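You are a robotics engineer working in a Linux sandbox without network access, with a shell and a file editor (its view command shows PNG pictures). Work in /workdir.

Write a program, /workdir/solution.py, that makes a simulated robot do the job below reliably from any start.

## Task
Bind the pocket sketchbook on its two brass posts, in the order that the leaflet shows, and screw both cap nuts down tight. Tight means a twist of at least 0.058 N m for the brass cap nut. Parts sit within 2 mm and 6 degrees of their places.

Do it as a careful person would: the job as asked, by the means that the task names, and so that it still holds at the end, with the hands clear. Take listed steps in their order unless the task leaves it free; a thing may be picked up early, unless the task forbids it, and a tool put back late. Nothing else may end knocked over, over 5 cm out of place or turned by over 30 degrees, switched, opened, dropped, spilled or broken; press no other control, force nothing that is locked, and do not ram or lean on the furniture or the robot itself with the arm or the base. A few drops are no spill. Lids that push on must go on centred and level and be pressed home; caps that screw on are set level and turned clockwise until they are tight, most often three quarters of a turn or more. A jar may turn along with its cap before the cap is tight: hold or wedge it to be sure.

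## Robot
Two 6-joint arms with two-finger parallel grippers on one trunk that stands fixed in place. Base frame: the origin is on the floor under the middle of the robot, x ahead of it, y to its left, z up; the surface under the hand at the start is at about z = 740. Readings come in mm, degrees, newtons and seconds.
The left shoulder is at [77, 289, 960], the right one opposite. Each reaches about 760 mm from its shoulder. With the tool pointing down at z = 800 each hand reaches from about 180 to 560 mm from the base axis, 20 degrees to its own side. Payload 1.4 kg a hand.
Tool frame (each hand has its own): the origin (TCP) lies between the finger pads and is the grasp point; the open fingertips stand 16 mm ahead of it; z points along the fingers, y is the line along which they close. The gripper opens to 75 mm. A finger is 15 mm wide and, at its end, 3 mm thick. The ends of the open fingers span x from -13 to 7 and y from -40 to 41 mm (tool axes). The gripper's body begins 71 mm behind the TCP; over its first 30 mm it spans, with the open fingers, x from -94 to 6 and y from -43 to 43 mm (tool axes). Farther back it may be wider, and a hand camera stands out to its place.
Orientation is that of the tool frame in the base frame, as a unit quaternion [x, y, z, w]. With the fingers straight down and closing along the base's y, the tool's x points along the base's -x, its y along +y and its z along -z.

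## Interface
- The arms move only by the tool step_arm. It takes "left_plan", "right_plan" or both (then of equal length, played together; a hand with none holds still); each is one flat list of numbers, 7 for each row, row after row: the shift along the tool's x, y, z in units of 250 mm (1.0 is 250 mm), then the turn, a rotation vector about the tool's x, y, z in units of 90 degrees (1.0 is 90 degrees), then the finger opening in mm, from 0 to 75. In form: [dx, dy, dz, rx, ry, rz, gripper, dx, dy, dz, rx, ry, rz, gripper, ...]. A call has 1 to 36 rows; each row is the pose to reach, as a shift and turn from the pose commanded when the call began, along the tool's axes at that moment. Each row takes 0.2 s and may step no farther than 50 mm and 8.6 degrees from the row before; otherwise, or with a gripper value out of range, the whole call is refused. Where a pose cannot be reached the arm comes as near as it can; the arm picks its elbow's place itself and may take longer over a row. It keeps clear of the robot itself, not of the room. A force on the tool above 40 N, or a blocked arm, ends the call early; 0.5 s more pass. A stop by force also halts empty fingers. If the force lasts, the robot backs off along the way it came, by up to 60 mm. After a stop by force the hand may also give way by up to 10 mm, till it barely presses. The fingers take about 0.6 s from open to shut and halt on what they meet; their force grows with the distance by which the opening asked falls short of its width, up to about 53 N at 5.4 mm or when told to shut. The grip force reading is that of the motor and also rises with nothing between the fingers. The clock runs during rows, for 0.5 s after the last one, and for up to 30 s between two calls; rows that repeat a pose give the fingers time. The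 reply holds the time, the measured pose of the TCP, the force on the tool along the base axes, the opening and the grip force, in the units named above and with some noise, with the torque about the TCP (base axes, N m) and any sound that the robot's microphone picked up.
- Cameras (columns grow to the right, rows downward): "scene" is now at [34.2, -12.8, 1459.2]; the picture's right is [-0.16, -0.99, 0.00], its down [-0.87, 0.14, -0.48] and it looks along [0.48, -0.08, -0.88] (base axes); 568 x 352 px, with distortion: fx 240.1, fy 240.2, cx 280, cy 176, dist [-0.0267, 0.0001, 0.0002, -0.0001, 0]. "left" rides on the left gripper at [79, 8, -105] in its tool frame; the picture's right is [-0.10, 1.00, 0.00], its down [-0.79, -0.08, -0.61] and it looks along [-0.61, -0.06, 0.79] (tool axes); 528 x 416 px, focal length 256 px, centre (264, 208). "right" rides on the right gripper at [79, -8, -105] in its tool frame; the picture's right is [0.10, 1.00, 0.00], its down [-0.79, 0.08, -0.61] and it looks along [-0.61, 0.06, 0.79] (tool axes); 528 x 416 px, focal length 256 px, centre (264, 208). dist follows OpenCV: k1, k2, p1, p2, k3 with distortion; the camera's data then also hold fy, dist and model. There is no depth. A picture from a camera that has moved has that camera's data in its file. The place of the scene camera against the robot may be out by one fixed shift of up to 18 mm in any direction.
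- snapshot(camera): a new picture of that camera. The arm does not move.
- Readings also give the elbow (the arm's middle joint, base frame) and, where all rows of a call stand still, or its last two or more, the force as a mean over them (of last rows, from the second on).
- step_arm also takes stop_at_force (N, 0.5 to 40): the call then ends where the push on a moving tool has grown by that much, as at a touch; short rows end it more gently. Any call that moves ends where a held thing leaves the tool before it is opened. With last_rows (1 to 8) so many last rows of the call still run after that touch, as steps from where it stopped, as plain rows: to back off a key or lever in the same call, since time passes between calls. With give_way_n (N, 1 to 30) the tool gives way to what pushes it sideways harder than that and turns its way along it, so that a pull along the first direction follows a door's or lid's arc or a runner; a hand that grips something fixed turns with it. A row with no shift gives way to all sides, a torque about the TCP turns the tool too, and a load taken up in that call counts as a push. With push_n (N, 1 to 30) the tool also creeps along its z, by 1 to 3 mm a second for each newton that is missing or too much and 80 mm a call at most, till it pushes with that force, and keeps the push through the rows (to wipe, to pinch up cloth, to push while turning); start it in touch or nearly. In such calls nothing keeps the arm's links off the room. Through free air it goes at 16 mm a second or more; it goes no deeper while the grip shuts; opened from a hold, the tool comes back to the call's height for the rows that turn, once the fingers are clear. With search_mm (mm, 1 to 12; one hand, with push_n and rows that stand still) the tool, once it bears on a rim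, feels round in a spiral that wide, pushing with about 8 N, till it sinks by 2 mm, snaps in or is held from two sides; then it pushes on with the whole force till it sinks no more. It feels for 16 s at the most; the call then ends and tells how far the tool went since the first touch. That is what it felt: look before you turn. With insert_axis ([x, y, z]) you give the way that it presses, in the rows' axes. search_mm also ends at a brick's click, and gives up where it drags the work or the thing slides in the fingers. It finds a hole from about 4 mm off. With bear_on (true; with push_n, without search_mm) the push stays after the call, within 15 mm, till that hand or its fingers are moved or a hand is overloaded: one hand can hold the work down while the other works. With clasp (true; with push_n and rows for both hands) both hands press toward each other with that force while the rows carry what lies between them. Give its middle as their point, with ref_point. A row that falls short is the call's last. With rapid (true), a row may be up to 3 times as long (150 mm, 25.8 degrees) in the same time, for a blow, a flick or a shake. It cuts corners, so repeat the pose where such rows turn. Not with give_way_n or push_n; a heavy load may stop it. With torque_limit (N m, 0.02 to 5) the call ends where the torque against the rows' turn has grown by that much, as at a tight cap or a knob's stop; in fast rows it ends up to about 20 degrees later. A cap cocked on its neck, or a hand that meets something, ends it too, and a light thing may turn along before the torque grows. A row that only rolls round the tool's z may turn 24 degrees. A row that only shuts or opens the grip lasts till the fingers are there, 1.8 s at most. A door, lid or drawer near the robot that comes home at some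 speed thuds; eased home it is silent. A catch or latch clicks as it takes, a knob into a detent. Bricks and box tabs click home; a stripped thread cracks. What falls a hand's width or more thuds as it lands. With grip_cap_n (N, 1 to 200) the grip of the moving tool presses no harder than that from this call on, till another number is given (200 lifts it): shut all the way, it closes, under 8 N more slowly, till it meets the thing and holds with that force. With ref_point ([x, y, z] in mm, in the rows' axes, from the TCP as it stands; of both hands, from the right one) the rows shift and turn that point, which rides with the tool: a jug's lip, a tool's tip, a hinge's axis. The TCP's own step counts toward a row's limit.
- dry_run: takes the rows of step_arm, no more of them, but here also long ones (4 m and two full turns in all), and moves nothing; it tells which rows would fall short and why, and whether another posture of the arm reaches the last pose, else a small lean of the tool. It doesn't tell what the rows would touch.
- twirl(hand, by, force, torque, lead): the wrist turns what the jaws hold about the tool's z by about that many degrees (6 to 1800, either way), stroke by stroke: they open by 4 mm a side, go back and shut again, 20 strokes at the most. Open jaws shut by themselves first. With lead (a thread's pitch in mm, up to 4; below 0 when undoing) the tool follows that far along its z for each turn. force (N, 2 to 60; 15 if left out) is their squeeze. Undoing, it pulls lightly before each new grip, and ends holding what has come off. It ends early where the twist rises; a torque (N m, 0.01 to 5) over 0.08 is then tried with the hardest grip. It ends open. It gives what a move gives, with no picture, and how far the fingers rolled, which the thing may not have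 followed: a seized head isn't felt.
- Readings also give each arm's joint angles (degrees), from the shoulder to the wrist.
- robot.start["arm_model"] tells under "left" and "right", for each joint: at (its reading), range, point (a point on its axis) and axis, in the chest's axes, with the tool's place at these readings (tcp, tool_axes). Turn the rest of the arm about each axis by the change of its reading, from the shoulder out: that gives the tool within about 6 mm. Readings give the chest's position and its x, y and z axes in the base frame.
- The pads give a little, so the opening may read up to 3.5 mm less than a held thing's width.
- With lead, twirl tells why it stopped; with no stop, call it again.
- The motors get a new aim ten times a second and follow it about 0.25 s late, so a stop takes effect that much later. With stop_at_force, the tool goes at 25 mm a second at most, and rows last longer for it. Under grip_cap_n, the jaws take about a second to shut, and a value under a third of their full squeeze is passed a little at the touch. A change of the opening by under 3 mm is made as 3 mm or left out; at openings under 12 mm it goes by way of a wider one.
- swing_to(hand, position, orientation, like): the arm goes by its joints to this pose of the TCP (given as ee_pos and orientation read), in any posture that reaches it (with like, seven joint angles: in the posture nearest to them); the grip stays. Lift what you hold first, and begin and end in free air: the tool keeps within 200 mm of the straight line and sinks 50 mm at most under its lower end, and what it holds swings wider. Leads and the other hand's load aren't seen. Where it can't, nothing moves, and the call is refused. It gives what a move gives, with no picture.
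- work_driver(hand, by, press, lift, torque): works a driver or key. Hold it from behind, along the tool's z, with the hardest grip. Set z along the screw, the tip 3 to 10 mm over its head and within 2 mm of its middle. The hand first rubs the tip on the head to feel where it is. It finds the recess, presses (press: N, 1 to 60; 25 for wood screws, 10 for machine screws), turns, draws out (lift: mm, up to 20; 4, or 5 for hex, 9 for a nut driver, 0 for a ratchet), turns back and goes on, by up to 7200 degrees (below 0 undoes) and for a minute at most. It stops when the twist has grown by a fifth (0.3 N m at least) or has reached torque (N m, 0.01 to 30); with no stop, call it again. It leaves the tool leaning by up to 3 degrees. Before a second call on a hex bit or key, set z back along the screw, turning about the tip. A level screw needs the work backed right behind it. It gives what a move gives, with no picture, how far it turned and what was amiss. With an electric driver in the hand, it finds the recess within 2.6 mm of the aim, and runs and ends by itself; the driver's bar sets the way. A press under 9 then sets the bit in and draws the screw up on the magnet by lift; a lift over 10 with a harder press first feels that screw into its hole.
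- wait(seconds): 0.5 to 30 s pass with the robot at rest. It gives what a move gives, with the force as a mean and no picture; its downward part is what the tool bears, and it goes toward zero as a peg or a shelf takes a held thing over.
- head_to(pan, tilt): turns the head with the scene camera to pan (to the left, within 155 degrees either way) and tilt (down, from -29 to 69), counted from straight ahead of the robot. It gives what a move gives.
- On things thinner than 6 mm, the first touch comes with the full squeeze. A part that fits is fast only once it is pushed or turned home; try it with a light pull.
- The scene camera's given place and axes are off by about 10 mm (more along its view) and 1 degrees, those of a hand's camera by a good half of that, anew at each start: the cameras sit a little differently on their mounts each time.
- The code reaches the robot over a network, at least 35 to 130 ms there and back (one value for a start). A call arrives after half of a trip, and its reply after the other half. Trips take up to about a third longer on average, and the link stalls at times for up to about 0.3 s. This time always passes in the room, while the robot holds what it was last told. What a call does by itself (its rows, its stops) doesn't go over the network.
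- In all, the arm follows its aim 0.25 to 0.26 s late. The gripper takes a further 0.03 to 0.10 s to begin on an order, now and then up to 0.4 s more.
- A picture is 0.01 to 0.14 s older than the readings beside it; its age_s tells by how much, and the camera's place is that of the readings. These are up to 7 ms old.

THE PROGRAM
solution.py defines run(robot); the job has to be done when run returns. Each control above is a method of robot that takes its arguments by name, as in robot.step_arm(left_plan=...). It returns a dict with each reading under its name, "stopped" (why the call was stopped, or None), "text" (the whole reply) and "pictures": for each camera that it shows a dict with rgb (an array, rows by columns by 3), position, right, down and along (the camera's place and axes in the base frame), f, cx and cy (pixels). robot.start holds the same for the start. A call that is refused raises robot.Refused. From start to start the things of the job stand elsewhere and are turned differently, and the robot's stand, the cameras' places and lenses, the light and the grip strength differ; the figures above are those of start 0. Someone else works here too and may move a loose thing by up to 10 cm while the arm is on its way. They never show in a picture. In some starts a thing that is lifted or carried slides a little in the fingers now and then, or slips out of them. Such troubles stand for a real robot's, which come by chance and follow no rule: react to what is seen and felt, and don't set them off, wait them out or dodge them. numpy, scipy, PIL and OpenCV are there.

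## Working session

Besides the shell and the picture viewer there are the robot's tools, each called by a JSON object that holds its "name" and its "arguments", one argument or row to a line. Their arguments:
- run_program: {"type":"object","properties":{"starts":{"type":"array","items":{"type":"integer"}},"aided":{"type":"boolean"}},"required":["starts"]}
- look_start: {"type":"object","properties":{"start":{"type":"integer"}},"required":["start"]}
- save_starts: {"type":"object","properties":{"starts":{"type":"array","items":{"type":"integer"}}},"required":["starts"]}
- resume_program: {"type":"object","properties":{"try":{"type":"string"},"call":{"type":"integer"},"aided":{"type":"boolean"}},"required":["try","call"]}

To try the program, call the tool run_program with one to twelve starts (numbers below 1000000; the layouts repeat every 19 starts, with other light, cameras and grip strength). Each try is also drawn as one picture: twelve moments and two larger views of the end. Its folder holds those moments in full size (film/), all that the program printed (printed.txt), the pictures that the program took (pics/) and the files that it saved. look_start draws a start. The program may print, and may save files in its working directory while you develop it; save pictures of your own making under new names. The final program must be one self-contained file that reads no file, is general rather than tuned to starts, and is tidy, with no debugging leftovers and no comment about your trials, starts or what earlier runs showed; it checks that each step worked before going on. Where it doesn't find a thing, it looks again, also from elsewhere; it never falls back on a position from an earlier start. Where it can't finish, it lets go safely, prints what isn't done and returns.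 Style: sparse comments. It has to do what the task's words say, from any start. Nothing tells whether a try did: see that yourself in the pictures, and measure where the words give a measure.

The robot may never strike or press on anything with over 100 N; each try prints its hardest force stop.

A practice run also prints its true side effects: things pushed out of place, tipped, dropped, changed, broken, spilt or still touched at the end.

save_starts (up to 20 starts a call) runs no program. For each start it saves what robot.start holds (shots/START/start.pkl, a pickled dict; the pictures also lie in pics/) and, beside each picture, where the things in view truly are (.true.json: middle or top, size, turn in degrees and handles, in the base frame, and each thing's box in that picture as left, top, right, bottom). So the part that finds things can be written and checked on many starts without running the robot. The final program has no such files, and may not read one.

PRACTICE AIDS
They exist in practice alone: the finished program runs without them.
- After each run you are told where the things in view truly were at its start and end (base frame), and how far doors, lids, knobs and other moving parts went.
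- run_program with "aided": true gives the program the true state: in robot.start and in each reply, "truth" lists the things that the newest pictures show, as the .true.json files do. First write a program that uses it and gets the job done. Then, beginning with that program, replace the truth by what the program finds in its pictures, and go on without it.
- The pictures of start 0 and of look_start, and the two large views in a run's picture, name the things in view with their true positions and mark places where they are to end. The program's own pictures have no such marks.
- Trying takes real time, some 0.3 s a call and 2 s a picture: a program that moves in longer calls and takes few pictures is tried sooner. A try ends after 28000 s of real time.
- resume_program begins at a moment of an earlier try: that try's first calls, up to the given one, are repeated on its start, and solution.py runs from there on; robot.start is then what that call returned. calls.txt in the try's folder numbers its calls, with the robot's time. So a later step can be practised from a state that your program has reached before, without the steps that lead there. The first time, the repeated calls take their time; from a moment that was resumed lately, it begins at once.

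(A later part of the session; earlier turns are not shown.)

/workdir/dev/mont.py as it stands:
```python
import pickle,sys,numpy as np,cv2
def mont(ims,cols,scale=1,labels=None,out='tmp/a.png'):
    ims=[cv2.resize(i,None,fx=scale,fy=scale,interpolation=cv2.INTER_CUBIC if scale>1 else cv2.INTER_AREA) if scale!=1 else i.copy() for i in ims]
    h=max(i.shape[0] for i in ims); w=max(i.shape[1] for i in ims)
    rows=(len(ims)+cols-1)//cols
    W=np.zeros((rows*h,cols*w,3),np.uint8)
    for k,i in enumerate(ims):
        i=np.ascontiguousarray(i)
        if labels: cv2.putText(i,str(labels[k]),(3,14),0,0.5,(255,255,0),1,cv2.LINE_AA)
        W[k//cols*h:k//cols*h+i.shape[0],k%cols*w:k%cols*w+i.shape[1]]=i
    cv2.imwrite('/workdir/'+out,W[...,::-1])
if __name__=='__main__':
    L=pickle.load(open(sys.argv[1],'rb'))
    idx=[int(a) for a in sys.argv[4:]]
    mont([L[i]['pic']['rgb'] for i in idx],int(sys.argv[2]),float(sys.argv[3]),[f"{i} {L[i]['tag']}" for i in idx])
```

```bash
cd /workdir; cat dev/p5_binder.py; cat dev/devhooks.py dev/build.py dev/rec.py
```

```text
from p4_table import *  # dev
# ---------------------------------------------------------------- stacking

STATIONS = ((270, 320, 950, 0, 0), (350, 300, 950, 0, 16), (330, 40, 930, 0, 16), (260, 60, 950, 0, 0))
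MORE_STATIONS = ((330, 220, 900, -25, 8), (330, 380, 900, 0, 8), (400, 130, 900, -35, 20), (250, 200, 900, -20, 0))
BOOK_PLACE = flat(350, 0, TABLE + BACK.thick, 10)
CARRY, PLATE_FORCE = 828., 32.
PLAY = np.array([.5, .5, 0, 0, 0, 1.7])


def tip_drop(lean):
    """How far the fingertips reach under the TCP."""
    return max(FINGER[[0, 1, 4]] @ (np.sin(np.radians(lean)), 0, np.cos(np.radians(lean))))


def grasp(plate, x, yaw, lean, below):
    """Tool pose in the plate's frame, with the fingertips this far below its underside."""
    return hand_pose(x, 0, tip_drop(lean) - plate.thick - below, yaw, lean)


class Stacker:
    def __init__(self, robot):
        self.link, self.table = Link(robot), Table()
        self.arms = [Arm(self.link, side) for side in ('left', 'right')]

    def other(self, arm):
        return self.arms[arm is self.arms[0]]

    def rise(self, arm):
        here = arm.pose()
        if here[2, 3] < CARRY - 5:
            arm.go(arm.reachable(shift(z=CARRY - here[2, 3]) @ here), 20, 10)

    def park(self, arm):
        home = hand_pose(230, arm.sign * 400, 930)
        if norm((home - arm.pose())[:3, 3]) > 20:
            self.rise(arm)
            arm.go(home, within=12)

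    def travel(self, arm, goal, within=4.):
        """Go to a pose over the tops of the things, with the other arm out of the way."""
        if norm((goal - self.other(arm).pose())[:2, 3]) < 330 and not self.other(arm).holding_down:
            self.park(self.other(arm))
        here = arm.pose()
        if norm((goal - here)[:2, 3]) > 25 or abs(wrap(yaw_of(goal) - yaw_of(here))) > 12:
            self.rise(arm)
            if goal[2, 3] < CARRY - 5:
                arm.go(arm.reachable(shift(z=CARRY - goal[2, 3]) @ goal), within=10)
        arm.go(goal, within=within)

    def survey(self):
        """Look the table over from above till every part is found."""
        table = self.table
        table.seen, table.spots = [], []
        for stations in (STATIONS, MORE_STATIONS):
            for arm in self.arms:
                self.park(self.other(arm))
                arm.grip = 75.
                for x, y, z, yaw, lean in stations:
                    self.travel(arm, hand_pose(x, arm.sign * y, z, arm.sign * yaw, lean), 10)
                    view = arm.look()
                    if not arm.calibrated:
                        view = arm.calibrate(view)
                    if arm.calibrated:
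                        table.absorb(arm, view)
            if table.resolve() and all(arm.calibrated for arm in self.arms):
                return
        raise Trouble('not all the parts were found')

    def see(self, arm, plate, radius):
        """Measure a plate that lies in view; gives its pose as this arm has to take it."""
        table = self.table
        guess = table.book() if plate in table.stack else table.places[plate]
        view = arm.look()
        quality, M, way = settle(view, plate, guess, radius)
        if quality < .75:
            found = spot(view, plate, apply(guess, (plate.mid, 0, 0)), 130, leaning=True)
            quality, M, way = max(found[:1] + [(quality, M, way)], key=lambda f: f[0])
        NOTE(view, 'see', M=M, rows=plate.model)  # dev
        LOG('see', plate.name, quality, way, twist(inv(guess) @ view.pose @ M))  # dev
        if quality < .6:
            raise Trouble(f'the {plate.name} is not where it was')
        W = view.pose @ M
        rest = table.rest(plate, W)
        if quality > .75 and tilt_of(W) < 4.5 and abs(apply(W, (plate.mid, 0, 0))[2] - rest) < 7:
            arm.level_by(view, (M, rest))
        return table.put(plate, view.pose @ M)

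    def check_load(self, arm, view, radius=0):
        """Measure how the load sits in the fingers."""
        plate = arm.load
        if not arm.holds():
            raise Trouble(f'the {plate.name} has slipped out')
        if plate is NUT:
            return self.check_nut(arm, view)
        M, found = view.fit(arm.held, plate.model, 4, (2, 2, 2, 2, 3, 1))
        if radius or share(found) < .8:
            tries = [(M, found)]
            for pitch in (0, -6, 6, -14, 14):
                pivot = shift(*apply(inv(arm.held) @ inv(arm.eye), (0, 0, 10)))
                poses = [arm.held @ pivot @ turn(y=pitch + d) @ inv(pivot) @ shift(x) for d in (-2, 2) for x in (-5, 0, 5)]
                tries.append(view.fit(view.align(poses, plate.model[::2], 10), plate.model, 4, (3, 3, 3, 3, 4, 1.5)))
                if share(tries[-1][1]) > .85:
                    break
            M, found = max(tries, key=lambda t: share(t[1]))
        NOTE(view, 'held', M=M, rows=plate.model, found=found)  # dev
        if radius or share(found) < .85 or norm(twist(inv(arm.held) @ M)) > .8: LOG('held', share(found), twist(inv(arm.held) @ M))  # dev
        if share(found) < .55:
            raise Trouble(f'the {plate.name} does not sit right in the fingers')
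        arm.held = M

    @staticmethod
    def check_nut(arm, view):
        starts = [arm.held @ shift(x) for x in (0, -2.5, 2.5)]
        fits = [view.fit(M, nut_outline, 3, (3, .3, .5, .1, .1, .1), plain=3) for M in starts]
        M, found = max(fits, key=lambda f: np.nansum(f[1]) - norm((f[0] - arm.held)[:3, 3]))
        NOTE(view, 'held', M=M, rows=nut_outline(M), found=found)  # dev
        LOG('held nut', share(found), np.isfinite(found).sum(), (arm.eye @ M)[:3, 3])  # dev
        if share(found) > .6:
            arm.held = M

    def pick(self, arm, plate, G):
        """Take a plate by its long edges; gives False if it lies elsewhere than planned."""
        W = planned = self.table.places[plate]
        top = self.table.stack[-1] if plate is BACK else plate
        lift = shift(z=self.table.height() - W[2, 3] if plate is BACK else 0)
        arm.grip = 75.
        for back, radius in ((75, 24), (30, 8)):
            self.travel(arm, arm.reachable(W @ lift @ G @ shift(z=-back)))
            W = self.see(arm, top, radius) @ inv(lift)
            moved = twist(inv(planned) @ W)
            if norm(moved[:2]) > 30 or abs(moved[5]) > 10:
                return False
        arm.go(W @ G @ shift(z=-12), 15, 3)
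        arm.move(W @ G, 4)
        LOG('down', twist(inv(W @ G) @ arm.pose()), arm.read('wrist_force'))  # dev
        width = arm.fingers(0., PLATE_FORCE)
        LOG('width', width, arm.read('finger_force'))  # dev
        if abs(width - plate.width) > 4:
            raise Trouble(f'the fingers missed the {plate.name}')
        arm.load, arm.held = plate, inv(arm.pose() @ arm.eye) @ W
        arm.go(arm.reachable(shift(z=25 if top is plate else 12) @ arm.pose()), 8, 8)
        if top is plate:
            self.check_load(arm, arm.look(), 10)
        return True

    @staticmethod
    def let_go(arm, opening=75.):
        arm.fingers(opening)
        arm.load = None
        arm.go(arm.reachable(arm.pose() @ shift(z=-45)), 10, 8)

    def set_down(self, arm, W):
        """Lay the load flat at this pose."""
        plate = arm.load
        G = arm.eye @ arm.held
        if plate is BACK and len(self.table.stack) > 1 and norm((arm.pose() @ G - W)[:2, 3]) < 200:
            arm.go(shift(z=14) @ W @ inv(G), 12)
        else:
            self.travel(arm, arm.reachable(shift(z=25) @ W @ inv(G)))
        if plate is not BACK or len(self.table.stack) == 1:
            self.check_load(arm, arm.look())
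        G = arm.eye @ arm.held
        arm.move(shift(z=max(0, self.tips_below(arm) - 1.5)) @ W @ inv(G), 5)
        self.let_go(arm)
        self.table.places[plate] = W

    @staticmethod
    def tips_below(arm):
        """How far the fingertips reach under the load."""
        return -apply(inv(arm.eye @ arm.held), FINGER[[0, 4]])[:, 2].min() - arm.load.thick

    # Grips and places

    def grips(self, plate, xs, yaws, leans):
        """The workable grips on a plate where it lies: (cost, arm, tool pose in the plate's frame)."""
        W = self.table.places[plate]
        relief = grown(self.table.relief(plate)[0], 4)
        bottom = W[2, 3] - plate.thick
        below = 3.5 if bottom > RIBS - 2 else 1.
        out = []
        for x in xs:
            blocked = max(0, under(relief, apply(W, [(x + dx, y, 0) for dx in (-8, 8) for y in (-40, 40)])).max() - bottom)
            for yaw in yaws:
                for lean in leans:
                    G = grasp(plate, x, yaw, lean, below)
                    for arm in self.arms:
                        room = arm.access(W @ G)
                        if room > 2:
                            out.append((min(blocked, 8) + 3 * ramp(room, 12, 2) + abs(lean - 6) / 8, arm, G))
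        return sorted(out, key=lambda g: g[0])

    def threading_room(self, arm, W, G):
        return min(arm.room(W @ G), arm.room(self.table.book() @ shift(z=POST_TOP + 12 - self.table.height()) @ G))

    def free_places(self, plate):
        """Level poses with flat, empty ground under the plate and the fingers."""
        relief, known = self.table.relief(plate)
        high, low = grown(relief, 12), -grown(-relief, 4)
        ground = np.array([(x, y, 0) for x in np.linspace(-80, 90, 15) for y in np.linspace(-36, 36, 7)])
        middles = np.array([(x, y, 0) for x in range(220, 600, 15) for y in range(-480, 481, 15)], float)
        middles = middles[under(known, middles) > 0]
        out = []
        for yaw in range(-180, 180, 10):
            points = middles[:, None] + ground @ rot((0, 0, yaw)).T
            z = under(high, points).max(1)
            free = (z <= BOARD) & (z == under(low, points).min(1)) & under(known, points).all(1)
            out += [flat(x, y, floor + plate.thick, yaw) @ shift(-plate.mid) for (x, y, _), floor in zip(middles[free], z[free])]
        return out

    def relocate(self, plate, badness, gain=0.):
        """Lay a plate down in the best place that one grip allows; gives False if none is better by this much."""
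        bare = plate is not BACK or len(self.table.stack) == 1
        balance = 50 if plate is BACK and bare else plate.mid
        grips = self.grips(plate, (30, 50, 70, 90, 110, 135), (0, 180), range(-26, 31, 8) if bare else (-4, 6, 16))
        grips = [(cost + abs(G[0, 3] - balance) / 20, arm, G) for cost, arm, G in grips]
        grips = sorted(grips, key=lambda g: g[0])[:40]
        limit, best = badness(self.table.places[plate]) - gain, (np.inf,)
        for bad, W in sorted(((badness(W), W) for W in self.free_places(plate)), key=lambda p: p[0]):
            for cost, arm, G in grips:
                if bad >= limit or bad + cost >= best[0]:
                    break
                if arm.access(W @ G) > 5:
                    best = bad + cost, arm, G, W
        if len(best) == 1:
            return False
        _, arm, G, W = best
        LOG('relocate', plate.name, best[0], arm.side, G[0, 3], twist(G @ DOWN)[3:], 'to', W[:3, 3], yaw_of(W))  # dev
        if self.pick(arm, plate, G):
            self.set_down(arm, W)
            self.see(arm, self.table.stack[-1] if plate is BACK else plate, 16)
        return True

    @staticmethod
    def book_badness(W):
        miss = twist(inv(BOOK_PLACE) @ W)
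        return norm(miss[:2]) / 10 + abs(miss[5]) / 3

    def turning_badness(self, W):
        """How ill a plate at this pose can be taken from the side of its holes."""
        room = max(arm.room(W @ hand_pose(30, 0, 8, 0, 12)) for arm in self.arms)
        return max(0, 22 - room) / 2 + norm(W[:2, 3] - (380, 0)) / 400

    # Threading

    def look_at_book(self, arm):
        """A picture, and its mask of all that hides the book."""
        view = arm.look()
        hidden = view.hidden.copy()
        if arm.load:
            self.check_load(arm, view)
            view.cover(hidden, apply(arm.held, arm.load.box), 2)
        return view, hidden

    def hide_nuts(self, view, M, hidden):
        hidden = hidden.copy()
        for side in self.table.turns:
            view.cover(hidden, apply(M @ shift(y=side * POST_Y, z=NUT_HALF + 2), NUT_SHAPE * (1, 1, 1.4)), 2)
        return hidden

    def find_book(self, arm, view, hidden, radius, tilt=.25):
        """Fit the top of the stack and the posts to a picture; gives its pose as this arm has to take it."""
        table = self.table
        top, height = table.stack[-1], POST_TOP - table.height()
        layers = -np.cumsum([plate.thick for plate in table.stack[::-1]])
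        near = top.outline[top.outline[:, 0] < 70]
        guess = inv(view.pose) @ table.book()
        marks = [near[::2], posts(height)(guess)]
        if apply(inv(guess), (0, 0, 0))[0] < -40:
            marks += [line((-HOLE_IN, -24, z), (-HOLE_IN, 24, z), (-1, 0, 0), 6) for z in layers]
        weight = .4 * ramp(height, 0, 20)

        def model(M):
            return np.vstack([top.outline, posts(height)(M)])

        tries = []
        for yaw in (0, -4, 4, -8, 8):
            M = view.align([guess @ shift(z=z) @ turn(z=yaw) for z in (-6, -3, 0, 3, 6)], np.vstack(marks), radius, hidden)
            mask = self.hide_nuts(view, M, hidden)
            M, found = view.fit(M, model, 4, (4, 4, 4, tilt, tilt, 3), hidden=mask, plain=3)
            outline, tips = np.split(found, [len(top.outline)])
            tries.append(((1 - weight) * share(outline) + weight * share(tips if np.isfinite(tips).any() else outline), M, found))
            if tries[-1][0] > (.88 if radius > 10 else .8):
                break
        quality, M, found = max(tries, key=lambda t: t[0])
        NOTE(view, 'book', M=M, rows=model(M), found=found)  # dev
        LOG('book', quality, len(tries), twist(inv(guess) @ M))  # dev
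        if quality < .6:
            raise Trouble('the book is not where it was')
        arm.level_by(view, (M, table.height()))
        return table.put(top, view.pose @ M)

    def lower(self, arm, place, aside, nudges, depth):
        """Bring the load over the post tips, to this place in the book's frame, and down on them by this depth.
        Gives the gap reached and the tool's pose for a gap."""
        table, load = self.table, arm.load
        top, height = table.stack[-1], POST_TOP - table.height()
        book, seat, nudge = table.book(), np.eye(4), 0

        def goal(gap):
            return book @ place @ shift(nudge, 0, height + gap + load.thick)

        def over(gap, x=0):
            return goal(gap) @ shift(x) @ inv(arm.eye @ arm.held)

        def track():
            nonlocal book
            view, hidden = self.look_at_book(arm)
            M = inv(view.pose) @ book @ seat
            hidden = hide_posts(view, M, height, self.hide_nuts(view, M, hidden))
            spread = (1.2, 1.5, .5, .15, .15, .5)
            fits = [view.fit(M, top.outline, 4, spread, hidden=hidden, plain=3)]
            if share(fits[0][1]) < .92:
                fits += [view.fit(M @ shift(*d), top.outline, 4, spread, hidden=hidden, plain=3)
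                         for d in ((0, -2.5), (0, 2.5), (-1.5, -2), (1.5, -2), (-1.5, 2), (1.5, 2))]
            M, found = max(fits, key=lambda f: np.nansum(f[1]) - 2 * np.sum(f[1] == 0))
            NOTE(view, 'top', M=M, rows=top.outline, found=found)  # dev
            _d = twist(inv(book @ seat) @ view.pose @ M)[[0, 1, 2, 5]]  # dev
            book = view.pose @ M @ inv(seat)
            LOG('track', share(found), int(np.isfinite(found).sum()), _d, 'E', twist(inv(goal(0)) @ view.pose @ arm.held), arm.read('wrist_force'))  # dev
            return twist(inv(goal(0)) @ view.pose @ arm.held)

        tilt = 1.5 if height > 25 else .25
        self.travel(arm, arm.reachable(over(45, aside / 2)))
        book = self.find_book(arm, *self.look_at_book(arm), 30, tilt)
        for nudge in nudges:
            arm.stroke(over(8 if aside else 15, aside))
            view, hidden = self.look_at_book(arm)
            book = self.find_book(arm, view, hidden, 8, tilt)
            M = inv(view.pose) @ book
            hidden = self.hide_nuts(view, M, hidden)
            T = view.fit(M, top.outline, 2.5, (1, 1, .2, .1, .1, 1), hidden=hide_posts(view, M, height, hidden.copy()), plain=3)[0]
            P = view.fit(T, posts(height), 2.5, (.4, .4, .05, .05, .05, 1.2), hidden=hidden, plain=3)[0]
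            seat = untwist(np.clip(twist(inv(P) @ T), -PLAY, PLAY))
            book = view.pose @ T @ inv(seat)
            for k in range(6):
                arm.stroke(over(4.5))
                miss = track()
                if norm(miss[:2]) + .3 * abs(miss[5]) < (1.2 if k else .5) and abs(miss[2] - 4.5) < 2 and norm(miss[3:5]) < 1.5:
                    break
            arm.plunge(over(4.5), 10.5)
            gap = track()[2]
            table.put(top, book)
            if gap < -depth:
                return gap, over
            arm.stroke(over(8))
        raise Trouble(f'the {load.name} does not go on')

    def thread(self, arm):
        """Lower the held plate over both posts and lay it on the stack."""
        table, plate = self.table, arm.load
        gap, over = self.lower(arm, np.eye(4), 15, (0, 0, .7, -.7, 0), 2.5)
        rest = max(self.tips_below(arm), 0) + 4 - (POST_TOP - table.height())
        if gap > rest + 1:
            arm.plunge(over(gap), gap - rest)
        LOG('release', self.tips_below(arm), twist(inv(over(rest)) @ arm.pose()), arm.read('wrist_force'))  # dev
        table.stack.append(plate)
        del table.places[plate]
        self.let_go(arm)
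        self.find_book(arm, *self.look_at_book(arm), 24, 1.5)

    def stack_next(self):
        """One step toward the next layer."""
        plate = self.table.loose()[0]
        if self.book_badness(self.table.places[BACK]) > 6 and self.relocate(BACK, self.book_badness, 3):
            return
        W = self.table.places[plate]
        grips = [g for g in self.grips(plate, (30,), (0,), (12, 19, 26)) if self.threading_room(g[1], W, g[2]) > 4]
        if grips:
            _, arm, G = grips[0]
            if self.pick(arm, plate, G):
                self.thread(arm)
        elif not self.relocate(plate, self.turning_badness):
            raise Trouble(f'the {plate.name} cannot be reached')
import pickle as _pk, builtins as _b
import numpy as _np
_np.set_printoptions(suppress=True,linewidth=220,precision=2)
_REC=[]; _P=['']; _F=[None]
def LOG(*a):
    if _F[0] is None: _F[0]=open('log.txt','w') if _STATE is not False and '__file__' in globals() and 'solution' in __file__ else __import__('sys').stdout
    print(_P[0],*[round(float(x),2) if isinstance(x,(float,_np.floating)) else x for x in a],flush=True,file=_F[0])
def REC(arm,view):
    import cv2
    _REC.append(dict(side=arm.side,jpg=cv2.imencode('.png',view.rgb.astype('uint8'))[1],f=view.f,centre=view.centre,given=view.given,pose=view.pose,tool=view.tool,eye=arm.eye,hidden=_np.packbits(view.hidden),opening=arm.read('opening'),notes=[]))
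    view.n=len(_REC)-1
    _P[0]='p%d c%d'%(view.n,getattr(arm.link,'n',0))
def NOTE(view,tag,**k):
    if hasattr(view,'n') and view.n<len(_REC): _REC[view.n]['notes'].append((tag,k))
_CK={}; _STATE=None
def _enc(job):
    t=job.table; nm=lambda p:p and getattr(p,'name',p)
    T={k:v for k,v in vars(t).items() if k not in('seen','spots')}
    T['stack']=[p.name for p in t.stack]; T['places']={p.name:W for p,W in t.places.items()}
    A=[{k:(nm(v) if k=='load' else v) for k,v in vars(a).items() if k!='link'} for a in job.arms]
    J={k:v for k,v in vars(job).items() if k not in('link','table','arms')}
    return _pk.dumps((T,A,J,job.link.n))
def CKPT(job):
    _CK[job.link.n]=_enc(job); LOG('CKPT',job.link.n,'t',job.link.now['time'])
def RESTORE(job,plates):
    if not _STATE: return False
    import base64
    T,A,J,n=_pk.loads(base64.b64decode(_STATE)); P={p.name:p for p in plates}
    T['stack']=[P[k] for k in T['stack']]; T['places']={P[k]:W for k,W in T['places'].items()}
    T['nuts']=[N[:3,3] if N.ndim==2 else N for N in T['nuts']]
    vars(job.table).update(T); vars(job).update(J); job.link.n=n
    for a,d in zip(job.arms,A):
        d['load']=P.get(d['load'],d['load']); vars(a).update(d)
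    return True
def SAVE():
    _pk.dump(_REC,open('rec.pkl','wb')); _pk.dump(_CK,open('ckpt.pkl','wb'))
_b.CKPT,_b.RESTORE=CKPT,RESTORE
_b.LOG,_b.REC,_b.NOTE,_b.SAVE=LOG,REC,NOTE,SAVE
def PATCH(robot):
    P=robot.start.setdefault('pictures',{})
    for s in('left','right'):
        P.setdefault(s,dict(rgb=_np.zeros((8,8,3),'uint8'),f=1,cx=0,cy=0,right=[1,0,0],down=[0,1,0],along=[0,0,1],position=[0,0,0]))
_b.PATCH=PATCH

def TRUTH(job):
    return [(t['centre'],t['yaw'],t['tilt']) for t in job.link.now.get('truth',[]) if 'nut' in t['name'] and t['centre'][2]>770]
def TRACE():
    import traceback
    LOG(' < '.join(f'{f.name}' for f in traceback.extract_tb(__import__('sys').exc_info()[2])[::-1]))
_b.TRUTH,_b.TRACE=TRUTH,TRACE
import sys,re,glob
final='final' in sys.argv
extra=[a for a in sys.argv[1:] if a.endswith('.py')]
out=[]
for f in sorted(glob.glob('/workdir/dev/p[0-9]_*.py'))+extra:
    L=[l for l in open(f).read().split('\n') if not re.match(r'from p\d_\w+ import',l) and not (final and l.rstrip().endswith('# dev'))]
    out.append('\n'.join(L).strip('\n'))
s='\n\n\n'.join(out)+'\n'
if not final: s=open('/workdir/dev/devhooks.py').read()+s.replace("        reply = getattr(self.robot, name)(**args)\n","        self.n = getattr(self,'n',0)+1\n        reply = getattr(self.robot, name)(**args)\n")
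for a in sys.argv[1:]:
    if '@' in a:
        import pickle,base64
        r,c=a.split('@'); s=s.replace('_STATE=None','_STATE=%r'%base64.b64encode(pickle.load(open(f'/workdir/runs/{r}/ckpt.pkl','rb'))[int(c)]))
compile(s,'solution.py','exec')
open('/workdir/solution.py','w').write(s); print(len(s.split('\n')),'lines')
import sys; sys.path.insert(0,'/workdir/dev')
import devhooks,pickle,glob,importlib,os
for _f in sorted(glob.glob('/workdir/dev/p[0-9]_*.py')): globals().update({k:v for k,v in vars(importlib.import_module(os.path.basename(_f)[:-3])).items() if not k.startswith('__')})
from mont import mont
def load(run):
    d=f'/workdir/runs/{run}'
    return pickle.load(open(d+'/rec.pkl','rb'))
def mkview(r):
    g=r['given']; rgb=cv2.imdecode(r['jpg'],1)
    v=View(dict(rgb=rgb,f=r['f'],cx=r['centre'][0]+.5,cy=r['centre'][1]+.5,right=g[:3,0],down=g[:3,1],along=g[:3,2],position=g[:3,3]),r['pose'])
    v.hidden=np.unpackbits(r['hidden']).reshape(rgb.shape[:2]).copy(); v.tool=r['tool']; v.eye=r['eye']; v.notes=r['notes']
    return v
def draw(v,items=(),box=None,z=1,gamma=1,mask=False):
    x0,y0,x1,y1=box or (0,0,528,416)
    im=((v.rgb/255)**gamma*255).astype(np.uint8)
    if mask: im[cv2.morphologyEx(v.hidden,cv2.MORPH_GRADIENT,np.ones((2,2),np.uint8))>0]=(0,0,255)
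    im=cv2.resize(im[y0:y1,x0:x1],None,fx=z,fy=z,interpolation=cv2.INTER_CUBIC)
    for it in items:
        M,model=it[:2]; found=it[2] if len(it)>2 else None
        rows=model(M) if callable(model) else model
        uv=v.pixels(apply(M,rows[:,:3]))
        for i,u in enumerate(uv):
            c=(255,0,255) if found is None else (0,255,0) if found[i]==1 else (255,0,0) if found[i]==0 else None
            if c: cv2.circle(im,tuple((((u-[x0,y0]+.5)*z-.5)*4).round().astype(int).tolist()),3 if z>2 else 2,c,-1,cv2.LINE_AA,2)
    return im
if __name__=='__main__':
    R=load(sys.argv[1]); cols=int(sys.argv[2]); z=float(sys.argv[3]); a=sys.argv[4:]
    box=None
    if ',' in a[0]: box=[int(k) for k in a[0].split(',')]; a=a[1:]
    idx=[j for k in a for j in (range(int(k.split('-')[0]),int(k.split('-')[1])+1) if '-' in k else [int(k)])]
    ims=[]
    for i in idx:
        v=mkview(R[i]); ims.append(draw(v,[(k['M'],k['rows'],k.get('found')) for t,k in v.notes if 'rows' in k],box,z,.8))
    mont(ims,cols,1,idx)
```

{"name": "resume_program", "arguments": {
  "try": "015_start2",
  "call": 218,
  "aided": true
}}

```text
start 2: the program ran to its end; ended at 996 s after 309 calls; force stops 0; side effects: none; picture: runs/028_start2/film.png
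truly, at the start (base frame, mm): sketchbook back middle [397.0, 15.0, 762.0], turned 14.0 degrees; black page block middle [481.0, -365.0, 759.0], turned 0.0 degrees; orange divider middle [481.0, 310.0, 756.0], turned 9.0 degrees; kraft page block middle [462.0, 393.0, 759.0], turned 9.0 degrees; pink divider middle [486.0, -280.0, 756.0], turned 0.0 degrees; white page block middle [484.0, -195.0, 759.0], turned 180.0 degrees; painted cover middle [491.0, 226.0, 757.0], turned 9.0 degrees; brass cap nut middle [370.0, 283.0, 752.0], turned 169.0 degrees; brass cap nut middle [352.0, -369.0, 752.0], turned -145.0 degrees; pages board middle [452.0, -280.0, 747.0], turned -90.0 degrees; cover board middle [448.0, 305.0, 747.0], turned -81.0 degrees
truly, at the end (base frame, mm): sketchbook back middle [351.0, 35.0, 762.0], turned 99.0 degrees; black page block middle [351.0, 33.0, 748.0], turned 99.0 degrees; orange divider middle [350.0, 39.0, 753.0], turned 98.0 degrees; kraft page block middle [351.0, 34.0, 759.0], turned 98.0 degrees; pink divider middle [350.0, 39.0, 764.0], turned 99.0 degrees; white page block middle [351.0, 34.0, 770.0], turned 99.0 degrees; painted cover middle [351.0, 35.0, 776.0], turned 99.0 degrees; brass cap nut middle [378.0, -30.0, 785.0], turned -39.0 degrees; brass cap nut middle [344.0, -35.0, 788.0], turned 167.0 degrees; cover board middle [448.0, 305.0, 747.0], turned -81.0 degrees; pages board middle [452.0, -280.0, 747.0], turned -90.0 degrees
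Starting over from a new look: the book is not where it was.
Starting over from a new look: the book is not where it was.
Starting over from a new look: the nut is not on its post.
Not done: 2 of the 2 nuts not tight.
```

```bash
cd /workdir; wc -l runs/028_start2/log.txt; grep -v "  level" runs/028_start2/log.txt | cut -c1-200 | head -190
```

```text
242 runs/028_start2/log.txt
 CKPT 218 t 364.3
p0 c221 sight 1.05 1.1 [370.69 283.91 750.52] 3.21 5
p1 c225 sight 0.71 0.82 [371.07 280.91 750.41] 3.03 4
p2 c229 sight 0.96 1.03 [368.61 285.07 750.14] 4.84 4
p2 c229   end -0.89 1.05
p2 c229   end -0.88 0.98
p2 c229   end -0.89 0.98
p2 c229 inspect [368.86 283.55 754.22] [0. 0. 1.] 0.99 0.99 0.56 746.0
p3 c233 sight 1.09 1.09 [368.59 281.99 753.97] 1.6 1
p3 c233   in tool 1.73 -0.95 44.01 [-0.4, 0.7, 0.7]
p4 c235 sight 1.29 1.29 [368.29 282.48 754.09] 0.53 1
p4 c235   in tool 2.42 1.31 27.79 [-0.4, 0.5, 0.4]
p5 c237 sight 0.8 0.8 [368.38 282.52 754.35] 0.22 1
p5 c237   in tool 0.23 1.48 11.78 [0.9, 0.9, 0.5]
p5 c237 width 14.8
p6 c243 held nut 1.0 18 [-0.31 -0.01 12.04]
p6 c243 book 0.96 1 [-2.59 -3.58  0.31 -0.53  1.43 -0.34]
p7 c245 held nut 1.0 19 [-0.43 -0.09 12.2 ]
p7 c245 book 0.92 1 [ 2.64  3.11  2.11 -0.3   0.52  0.62]
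p8 c247 held nut 1.0 19 [-0.56 -0.14 12.32]
p8 c247 book 0.89 1 [-0.37 -0.58  0.53 -0.18 -0.01  0.11]
p9 c249 held nut 1.0 19 [-0.52 -0.16 12.33]
p9 c249 book 0.89 1 [-1.95 -1.26  0.18  0.09  0.07 -0.67]
p10 c251 held nut 0.95 19 [-0.39 -0.18 12.26]
p10 c251 track 0.94 164 [ 0.   -0.31  0.35  0.04] E [-0.13  0.4   5.99  0.11 -0.12 -0.1 ] [1.1, -0.5, 0.9]
p11 c253 held nut 1.0 19 [-0.34 -0.08 12.14]
p11 c253 track 0.94 158 [-0.03  0.12 -0.14 -0.16] E [-0.3  -0.09 -1.57  0.13 -0.08  0.03] [-1.0, 0.9, 1.5]
p11 c253 CKPT 253 t 430.4
p11 c253   twist [0.] -0.69 [0.9, -2.1, -0.6] [ 0.2   2.09 -1.18]
p12 c257 book 0.87 1 [ 1.65  0.67  0.43  0.1   0.07 -0.76]
p12 c257   post in tool -0.53 2.96 19.91
p13 c259 book 0.9 1 [-1.38 -0.66  0.33  0.11 -0.   -0.3 ]
p13 c259   post in tool -0.48 0.08 19.17
p13 c259   twist [0.09] -0.59 [0.5, -1.3, 2.1] [-1.91 -0.92 -1.17]
p14 c264 book 0.25 5 [ 1.99 -3.9   9.13 -0.05 -0.15  3.4 ]
p14 c264 TROUBLE the book is not where it was
p14 c264 find_book < turn_back < run_down < set_on < cap_next < next_step < run
p22 c283   found painted cover [381. -55. 777.] 0.95
p22 c283 nuts 0.83@352,-366 0.23@439,228 0.19@435,-293 0.19@436,-265 0.19@438,-207 0.18@420,371
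p22 c283 CKPT 283 t 489.2
p23 c286 book 0.93 1 [ 9.38 -6.99  0.27 -0.35  0.17  0.05]
p24 c288 book 0.97 1 [-0.91  0.87 -0.72 -0.03  0.21  0.08]
p25 c290 book 0.92 1 [ 0.74 -1.91 -0.32 -0.02  0.21 -0.05]
p26 c292 book 0.9 1 [-0.04 -0.71  0.13  0.14  0.19 -0.03]
p26 c292   post in tool -0.01 1.84 19.87
p26 c292   twist [0.02] -0.03 [-0.6, 1.1, 0.8] [-1.31  0.5  -1.68]
p27 c297 book 0.91 1 [-0.22  1.76  0.5   0.07  0.18  0.6 ]
p27 c297 turns -1 225.51 [339.21 -12.44 778.23] -51.03 [([329.0, -16.0, 788.0], 149.0, 0)]
p27 c297   post in tool -2.0 1.31 18.75
p27 c297   twist [0.05] -0.1 [-2.0, 3.9, -0.2] [-0.86  0.25 -1.77]
p28 c302 book 0.91 1 [-0.14  0.21  0.27  0.06  0.11  0.03]
p28 c302 turns -1 334.7 [339.29 -12.2  778.24] -51.0 [([329.0, -16.0, 788.0], 41.0, 0)]
p28 c302   post in tool -1.13 0.3 19.03
p28 c302   twist [0.08] -0.29 [1.4, -0.8, 0.6] [-2.01 -0.66 -1.65]
p29 c307 book 0.9 1 [ 0.07  0.1   0.07  0.02  0.11 -0.18]
p29 c307 turns -1 444.63 [339.42 -12.2  778.16] -51.18 [([329.0, -16.0, 787.0], -67.0, 0)]
p29 c307   post in tool -0.69 0.49 19.24
p29 c307   twist [0.06] -0.54 [1.6, -1.7, 1.2] [-1.62 -0.86 -1.75]
p30 c312 book 0.91 1 [-0.27  0.36  0.15 -0.    0.12 -0.05]
p30 c312 turns -1 554.99 [339.54 -11.76 778.14] -51.24 [([329.0, -16.0, 787.0], -177.0, 0)]
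p30 c312   post in tool 0.01 0.5 17.79
p30 c312   twist [0.03] -0.31 [-0.3, 1.2, 0.5] [-1.09 -0.1  -2.19]
p31 c317 book 0.91 1 [ 0.02 -0.82  0.39  0.04  0.08 -0.25]
p31 c317 turns -1 665.0 [338.91 -12.29 778.26] -51.49 [([329.0, -16.0, 787.0], 73.0, 0)]
p31 c317   post in tool 0.31 0.38 18.63
p31 c317   twist [0.03] -0.42 [0.6, -1.2, -0.1] [-1.11  0.54 -2.05]
p32 c322 book 0.91 1 [-0.38  0.9   0.18  0.05  0.08  0.12]
p32 c322 turns -1 775.26 [339.37 -11.44 778.22] -51.37 [([329.0, -15.0, 787.0], -35.0, 0)]
p32 c322   post in tool -1.07 0.2 19.23
p32 c322   twist [0.03] -0.39 [0.4, -1.1, -0.1] [-1.17  0.35 -1.84]
p33 c327 book 0.89 1 [-0.51 -0.39  0.42  0.05  0.12 -0.23]
p33 c327 turns -1 884.68 [338.75 -11.29 778.31] -51.6 [([329.0, -15.0, 786.0], -144.0, 0)]
p33 c327   post in tool 0.19 1.08 18.96
p33 c327   twist [0.] 0.02 [0.6, -0.5, 0.8] [-1.1   0.43 -1.9 ]
p34 c332 book 0.91 1 [-0.26  0.67  0.61  0.04  0.12 -0.12]
p34 c332 turns -1 994.8 [339.11 -10.67 778.44] -51.72 [([329.0, -14.0, 786.0], 107.0, 0)]
p34 c332   post in tool -0.28 -0.0 18.44
p34 c332   twist [0.05] -0.4 [1.5, -2.0, 0.2] [-1.23 -0.24 -2.18]
p35 c337 book 0.94 1 [-0.04  0.44  0.69  0.02  0.13  0.08]
p35 c337 turns -1 1105.09 [339.44 -10.37 778.55] -51.65 [([329.0, -14.0, 786.0], -2.0, 0)]
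p35 c337   post in tool -0.67 -0.29 18.41
p35 c337   twist [0.07] -0.36 [-0.6, 3.0, 0.7] [-0.6  -0.28 -1.81]
p36 c342 book 0.94 1 [-0.34 -0.7   0.34  0.05  0.13 -0.03]
p36 c342 turns -1 1215.15 [338.68 -10.54 778.43] -51.68 [([329.0, -14.0, 786.0], -112.0, 0)]
p36 c342   post in tool 0.84 0.64 18.19
p36 c342   twist [0.] -0.36 [4.6, -5.2, 0.7] [-0.83  1.25 -2.44]
p37 c347 book 0.95 1 [-0.32  1.4   0.48 -0.01 -0.   -0.12]
p37 c347 turns -1 1325.24 [339.57  -9.4  778.45] -51.8 [([329.0, -13.0, 785.0], 139.0, 0)]
p37 c347   post in tool -1.05 -0.37 17.86
p37 c347   twist [0.06] -0.43 [1.5, -1.1, 0.0] [-1.13  0.23 -2.17]
p38 c352 book 0.95 1 [-0.97 -0.18  0.08  0.09  0.15 -0.15]
p38 c352 turns -1 1435.46 [338.83  -8.77 778.27] -51.95 [([329.0, -13.0, 785.0], 30.0, 0)]
p38 c352   post in tool -0.1 -0.09 19.66
p38 c352   twist [0.04] -0.24 [1.4, -1.6, -0.1] [-1.17  0.44 -1.96]
p39 c357 book 0.94 1 [0.11 0.28 0.36 0.08 0.06 0.02]
p39 c357 turns -1 1545.57 [339.11  -8.68 778.31] -51.93 [([329.0, -12.0, 785.0], -80.0, 0)]
p39 c357   post in tool -1.27 -0.13 19.29
p39 c357   twist [0.05] -0.39 [1.1, -1.7, -0.2] [-1.79 -0.16 -1.85]
p40 c362 book 0.93 1 [-0.39 -0.54  0.8   0.11  0.12 -0.26]
p40 c362 turns -1 1655.56 [338.44  -8.71 778.53] -52.19 [([329.0, -12.0, 785.0], 172.0, 0)]
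p40 c362 CKPT 363 t 679.1
p41 c366 sight 0.87 0.87 [ 405.56 -329.48  751.86] 64.64 3
p42 c371 sight 0.74 0.74 [ 404.69 -328.26  751.56] 1.52 4
p43 c375 sight 1.57 1.86 [ 400.19 -326.59  751.36] 4.8 5
p43 c375   end -0.78 0.99
p43 c375   end -0.91 1.01
p43 c375   end -0.91 0.99
p43 c375 inspect [ 402.16 -328.37  754.77] [0. 0. 1.] 1.15 1.15 0.58 746.0
p44 c379 sight 1.57 1.57 [ 401.3  -327.5   754.41] 1.28 1
p44 c379   in tool 1.06 0.74 43.05 [-0.1, -0.9, 1.8]
p45 c381 sight 1.36 1.36 [ 400.73 -328.31  754.63] 0.94 1
p45 c381   in tool 0.59 -1.05 26.74 [0.3, 0.4, 0.6]
p46 c383 sight 0.82 0.82 [ 400.66 -327.89  754.73] 0.41 1
p46 c383   in tool 0.74 0.27 11.2 [0.7, -0.2, 0.4]
p46 c383 width 14.8
p47 c388 held nut 0.94 18 [-2.1   0.01 11.36]
p47 c388 book 0.98 1 [-10.36   6.42   0.03  -0.52   0.68  -1.32]
p48 c392 held nut 1.0 18 [-2.04  0.07 11.39]
p48 c392 book 0.96 1 [ 0.09 -3.88  0.8  -0.23  1.44  0.14]
p49 c395 held nut 1.0 19 [-2.03  0.11 11.39]
p49 c395 book 0.94 1 [ 1.14 -0.22  0.68 -0.06  0.04 -0.21]
p50 c397 held nut 1.0 19 [-1.88  0.07 11.28]
p50 c397 book 0.93 1 [-0.05  0.19  0.52 -0.07  0.1  -0.15]
p51 c399 held nut 1.0 18 [-1.88  0.09 11.26]
p51 c399 track 1.0 77 [-0.18 -0.55  0.01 -0.03] E [0.49 0.23 2.68 0.04 0.13 0.29] [-1.5, -0.2, -0.1]
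p52 c401 held nut 1.0 18 [-1.87  0.12 11.22]
p52 c401 track 0.97 76 [-0.36  0.33 -0.03 -0.03] E [ 0.39  1.01  3.45 -0.06  0.12  0.23] [-0.7, -0.6, 0.0]
p53 c403 held nut 1.0 19 [-1.4   0.12 11.25]
p53 c403 track 0.99 74 [-0.22 -0.16 -0.3   0.42] E [-0.33 -0.54 -2.63 -0.26  0.11 -0.26] [-0.4, 0.7, 2.0]
p53 c403 CKPT 403 t 752.9
p53 c403   twist [0.05] -0.57 [2.5, 1.7, -1.9] [-2.04  3.26 -1.92]
p54 c407 book 1.0 1 [-2.21 -0.61  0.49 -0.    0.13  0.76]
p54 c407   post in tool -0.56 1.95 16.5
p55 c409 book 0.97 1 [ 2.41  0.2   0.15 -0.    0.1  -0.16]
p55 c409   post in tool 0.58 -0.49 16.32
p56 c411 book 1.0 1 [ 0.03  0.15  0.19  0.    0.04 -0.16]
p56 c411   post in tool -0.59 -0.25 16.12
p57 c413 book 0.97 1 [ 3.99 -0.14 -0.02 -0.01  0.09  0.04]
p57 c413   twist [0.04] -0.6 [2.9, 2.6, 1.4] [-2.06  3.02 -1.48]
p58 c418 book 0.96 1 [ 3.3  -0.85  0.62 -0.    0.03  0.88]
p58 c418 turns 1 109.33 [338.84  -6.97 778.25] -51.92 [([328.0, -12.0, 785.0], 173.0, 0), ([354.0, 10.0, 788.0], 118.0, 0)]
p58 c418   post in tool 8.83 -4.3 16.29
p59 c420 book 0.97 1 [ 3.2   0.48 -0.06  0.01 -0.   -0.3 ]
p59 c420   post in tool 2.48 -2.71 17.1
p60 c422 book 0.94 1 [ 1.52  0.2  -0.06 -0.    0.05  0.04]
p60 c422   post in tool 0.96 -0.51 17.3
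p60 c422   twist [0.1] -0.42 [1.1, 2.5, -0.3] [ 0.3   4.63 -1.61]
p61 c427 book 1.0 4 [ 5.17  3.28  0.32  0.01 -0.03 -9.58]
p61 c427 turns 1 218.71 [348.02 -12.33 778.15] -61.77 [([338.0, -15.0, 785.0], 163.0, 0), ([367.0, 2.0, 788.0], 18.0, 0)]
p61 c427 CKPT 428 t 801.8
p61 c427 relocate back 0.16 right 70.0 [ 0. -6.  0.] to [351.98 -22.95 744.  ] 100.0
p62 c431 see painted cover 0.98 0.44 [133.68   8.95  -1.42   0.71   0.12 179.81]
p63 c433 see painted cover 0.96 0.32 [ 136.85   -0.39   -1.44   -0.53   -0.42 -179.92]
p63 c433 down [ 0.67 -0.49 -1.87  0.15 -0.02  0.1 ] [-0.2, -1.1, 2.9]
p63 c433 width 54.9 27.3
p64 c447 see painted cover 0.99 0.0 [-8.42  2.57 -0.28  0.23 -0.38 -3.29]
p64 c447 CKPT 447 t 841.7
p65 c452 see painted cover 0.91 0.3 [-5.58 -7.75 -0.66 -0.52  0.44  1.83]
p66 c454 see painted cover 0.91 0.2 [ 4.28  1.71  0.09 -0.26  0.73 -0.18]
p66 c454 clamp 54.9 [-3.64  1.51 -0.67 -0.15 -0.25 -0.16] [-0.3, 1.1, 3.6]
p66 c454 CKPT 458 t 865.0
p67 c460 book 0.69 5 [ 3.55  4.22  3.86 -1.58 -4.41 -2.37]
p68 c462 book 0.65 5 [ 2.74  0.98 -8.64  0.8  -0.26 -0.41]
p69 c464 book 0.74 5 [-1.25  0.07 -9.34  0.17 -0.03 -0.24]
p70 c466 book 0.62 5 [ 6.51 -4.53  5.72  0.12 -0.09  0.25]
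p70 c466   post in tool -3.32 3.78 15.62
p71 c468 book 0.56 5 [ 1.65  3.74 -3.32 -0.16  0.16 -8.19]
p71 c468 TROUBLE the book is not where it was
p71 c468 find_book < take_hold < tighten < next_step < run
p79 c491   found painted cover [345.  39. 771.] 0.87
p79 c491 nuts 0.19@436,-266 0.19@438,-208 0.19@436,-293 0.17@432,-380 0.16@433,-352 0.16@416,399
p79 c491 CKPT 491 t 926.2
p80 c495 see painted cover 0.91 0.42 [-8.79 -1.38 -1.02 -0.47  0.04 -1.08]
p81 c498 see painted cover 0.89 0.17 [ 5.53 -0.69 -0.   -0.08  0.55  0.13]
p81 c498 clamp 55.2 [-1.45 -0.4  -1.4  -0.06  0.04 -0.25] [-0.4, 1.6, 3.5]
p81 c498 CKPT 502 t 948.5
p82 c506 book 0.86 5 [14.6  -1.18 -1.94  0.75 -1.11 -0.98]
p83 c508 book 0.69 5 [-12.96   8.45  -7.03  -0.29   0.55  -1.69]
p84 c510 book 0.74 5 [ 4.03 -2.65 -2.17  0.01 -0.02  0.07]
p85 c512 book 0.77 5 [ 0.56 -0.56 -1.68 -0.02 -0.05 -0.07]
p85 c512   post in tool -7.09 1.02 36.24
p86 c514 book 0.71 5 [ 1.53 -0.75 -2.4  -0.01 -0.07 -0.01]
p86 c514   post in tool -8.01 2.72 37.28
p87 c516 book 0.71 5 [-2.11  0.51 -0.73  0.01  0.06 -0.09]
p87 c516   post in tool -7.07 0.77 36.05
p88 c518 book 0.76 5 [-1.54  0.79  0.68 -0.11  0.1   0.06]
p88 c518 TROUBLE the nut is not on its post
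p88 c518 take_hold < tighten < next_step < run
```

View /workdir/runs/028_start2/film.png

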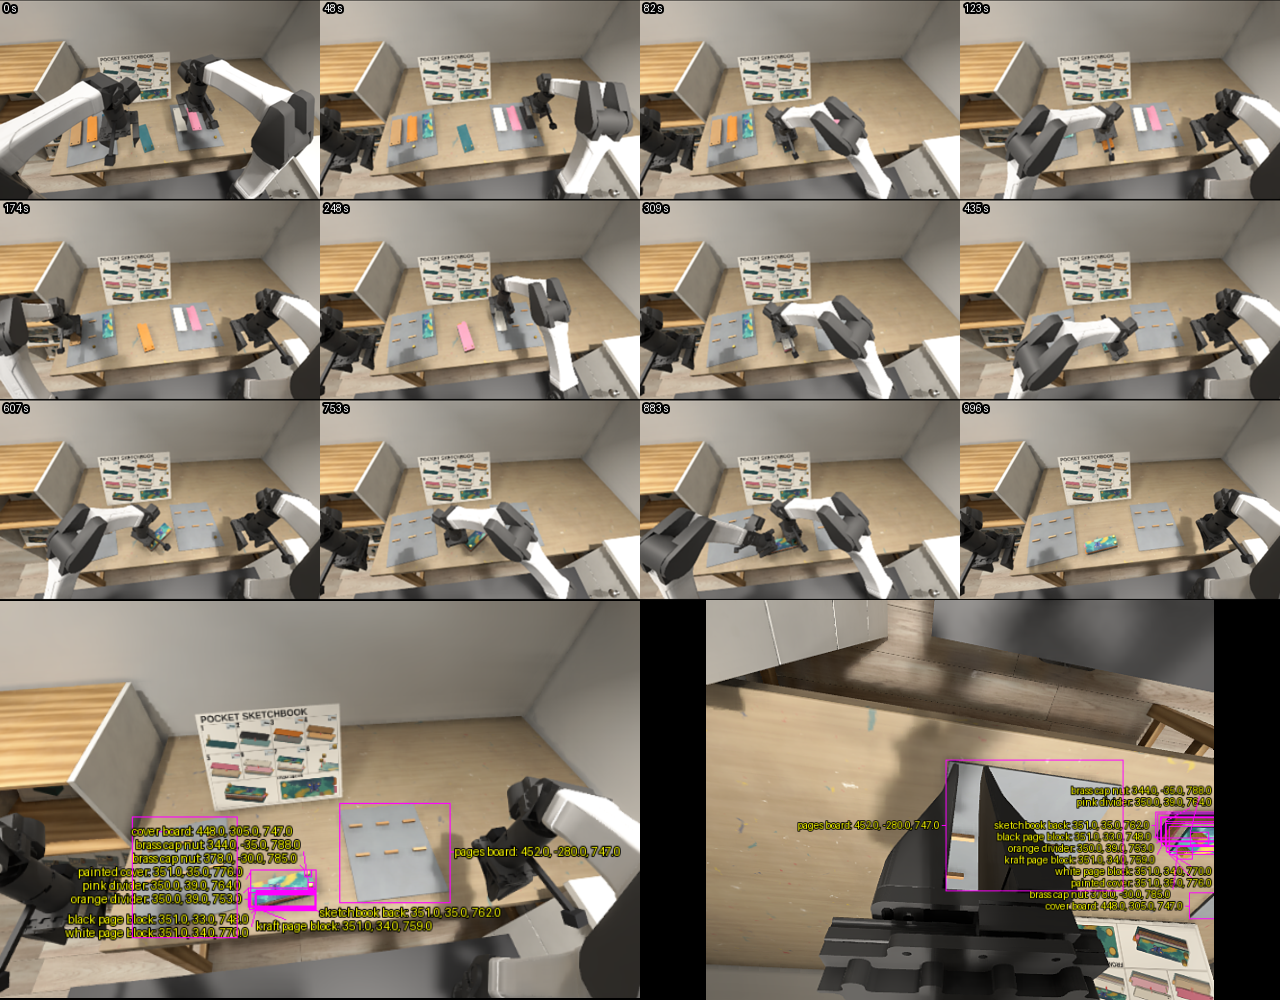

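```bash
cd /workdir; python3 dev/rec.py 028_start2 3 0.8 11 12 13 14 57 58 60 61 67 68 70 71
```

```text
(no output)
```

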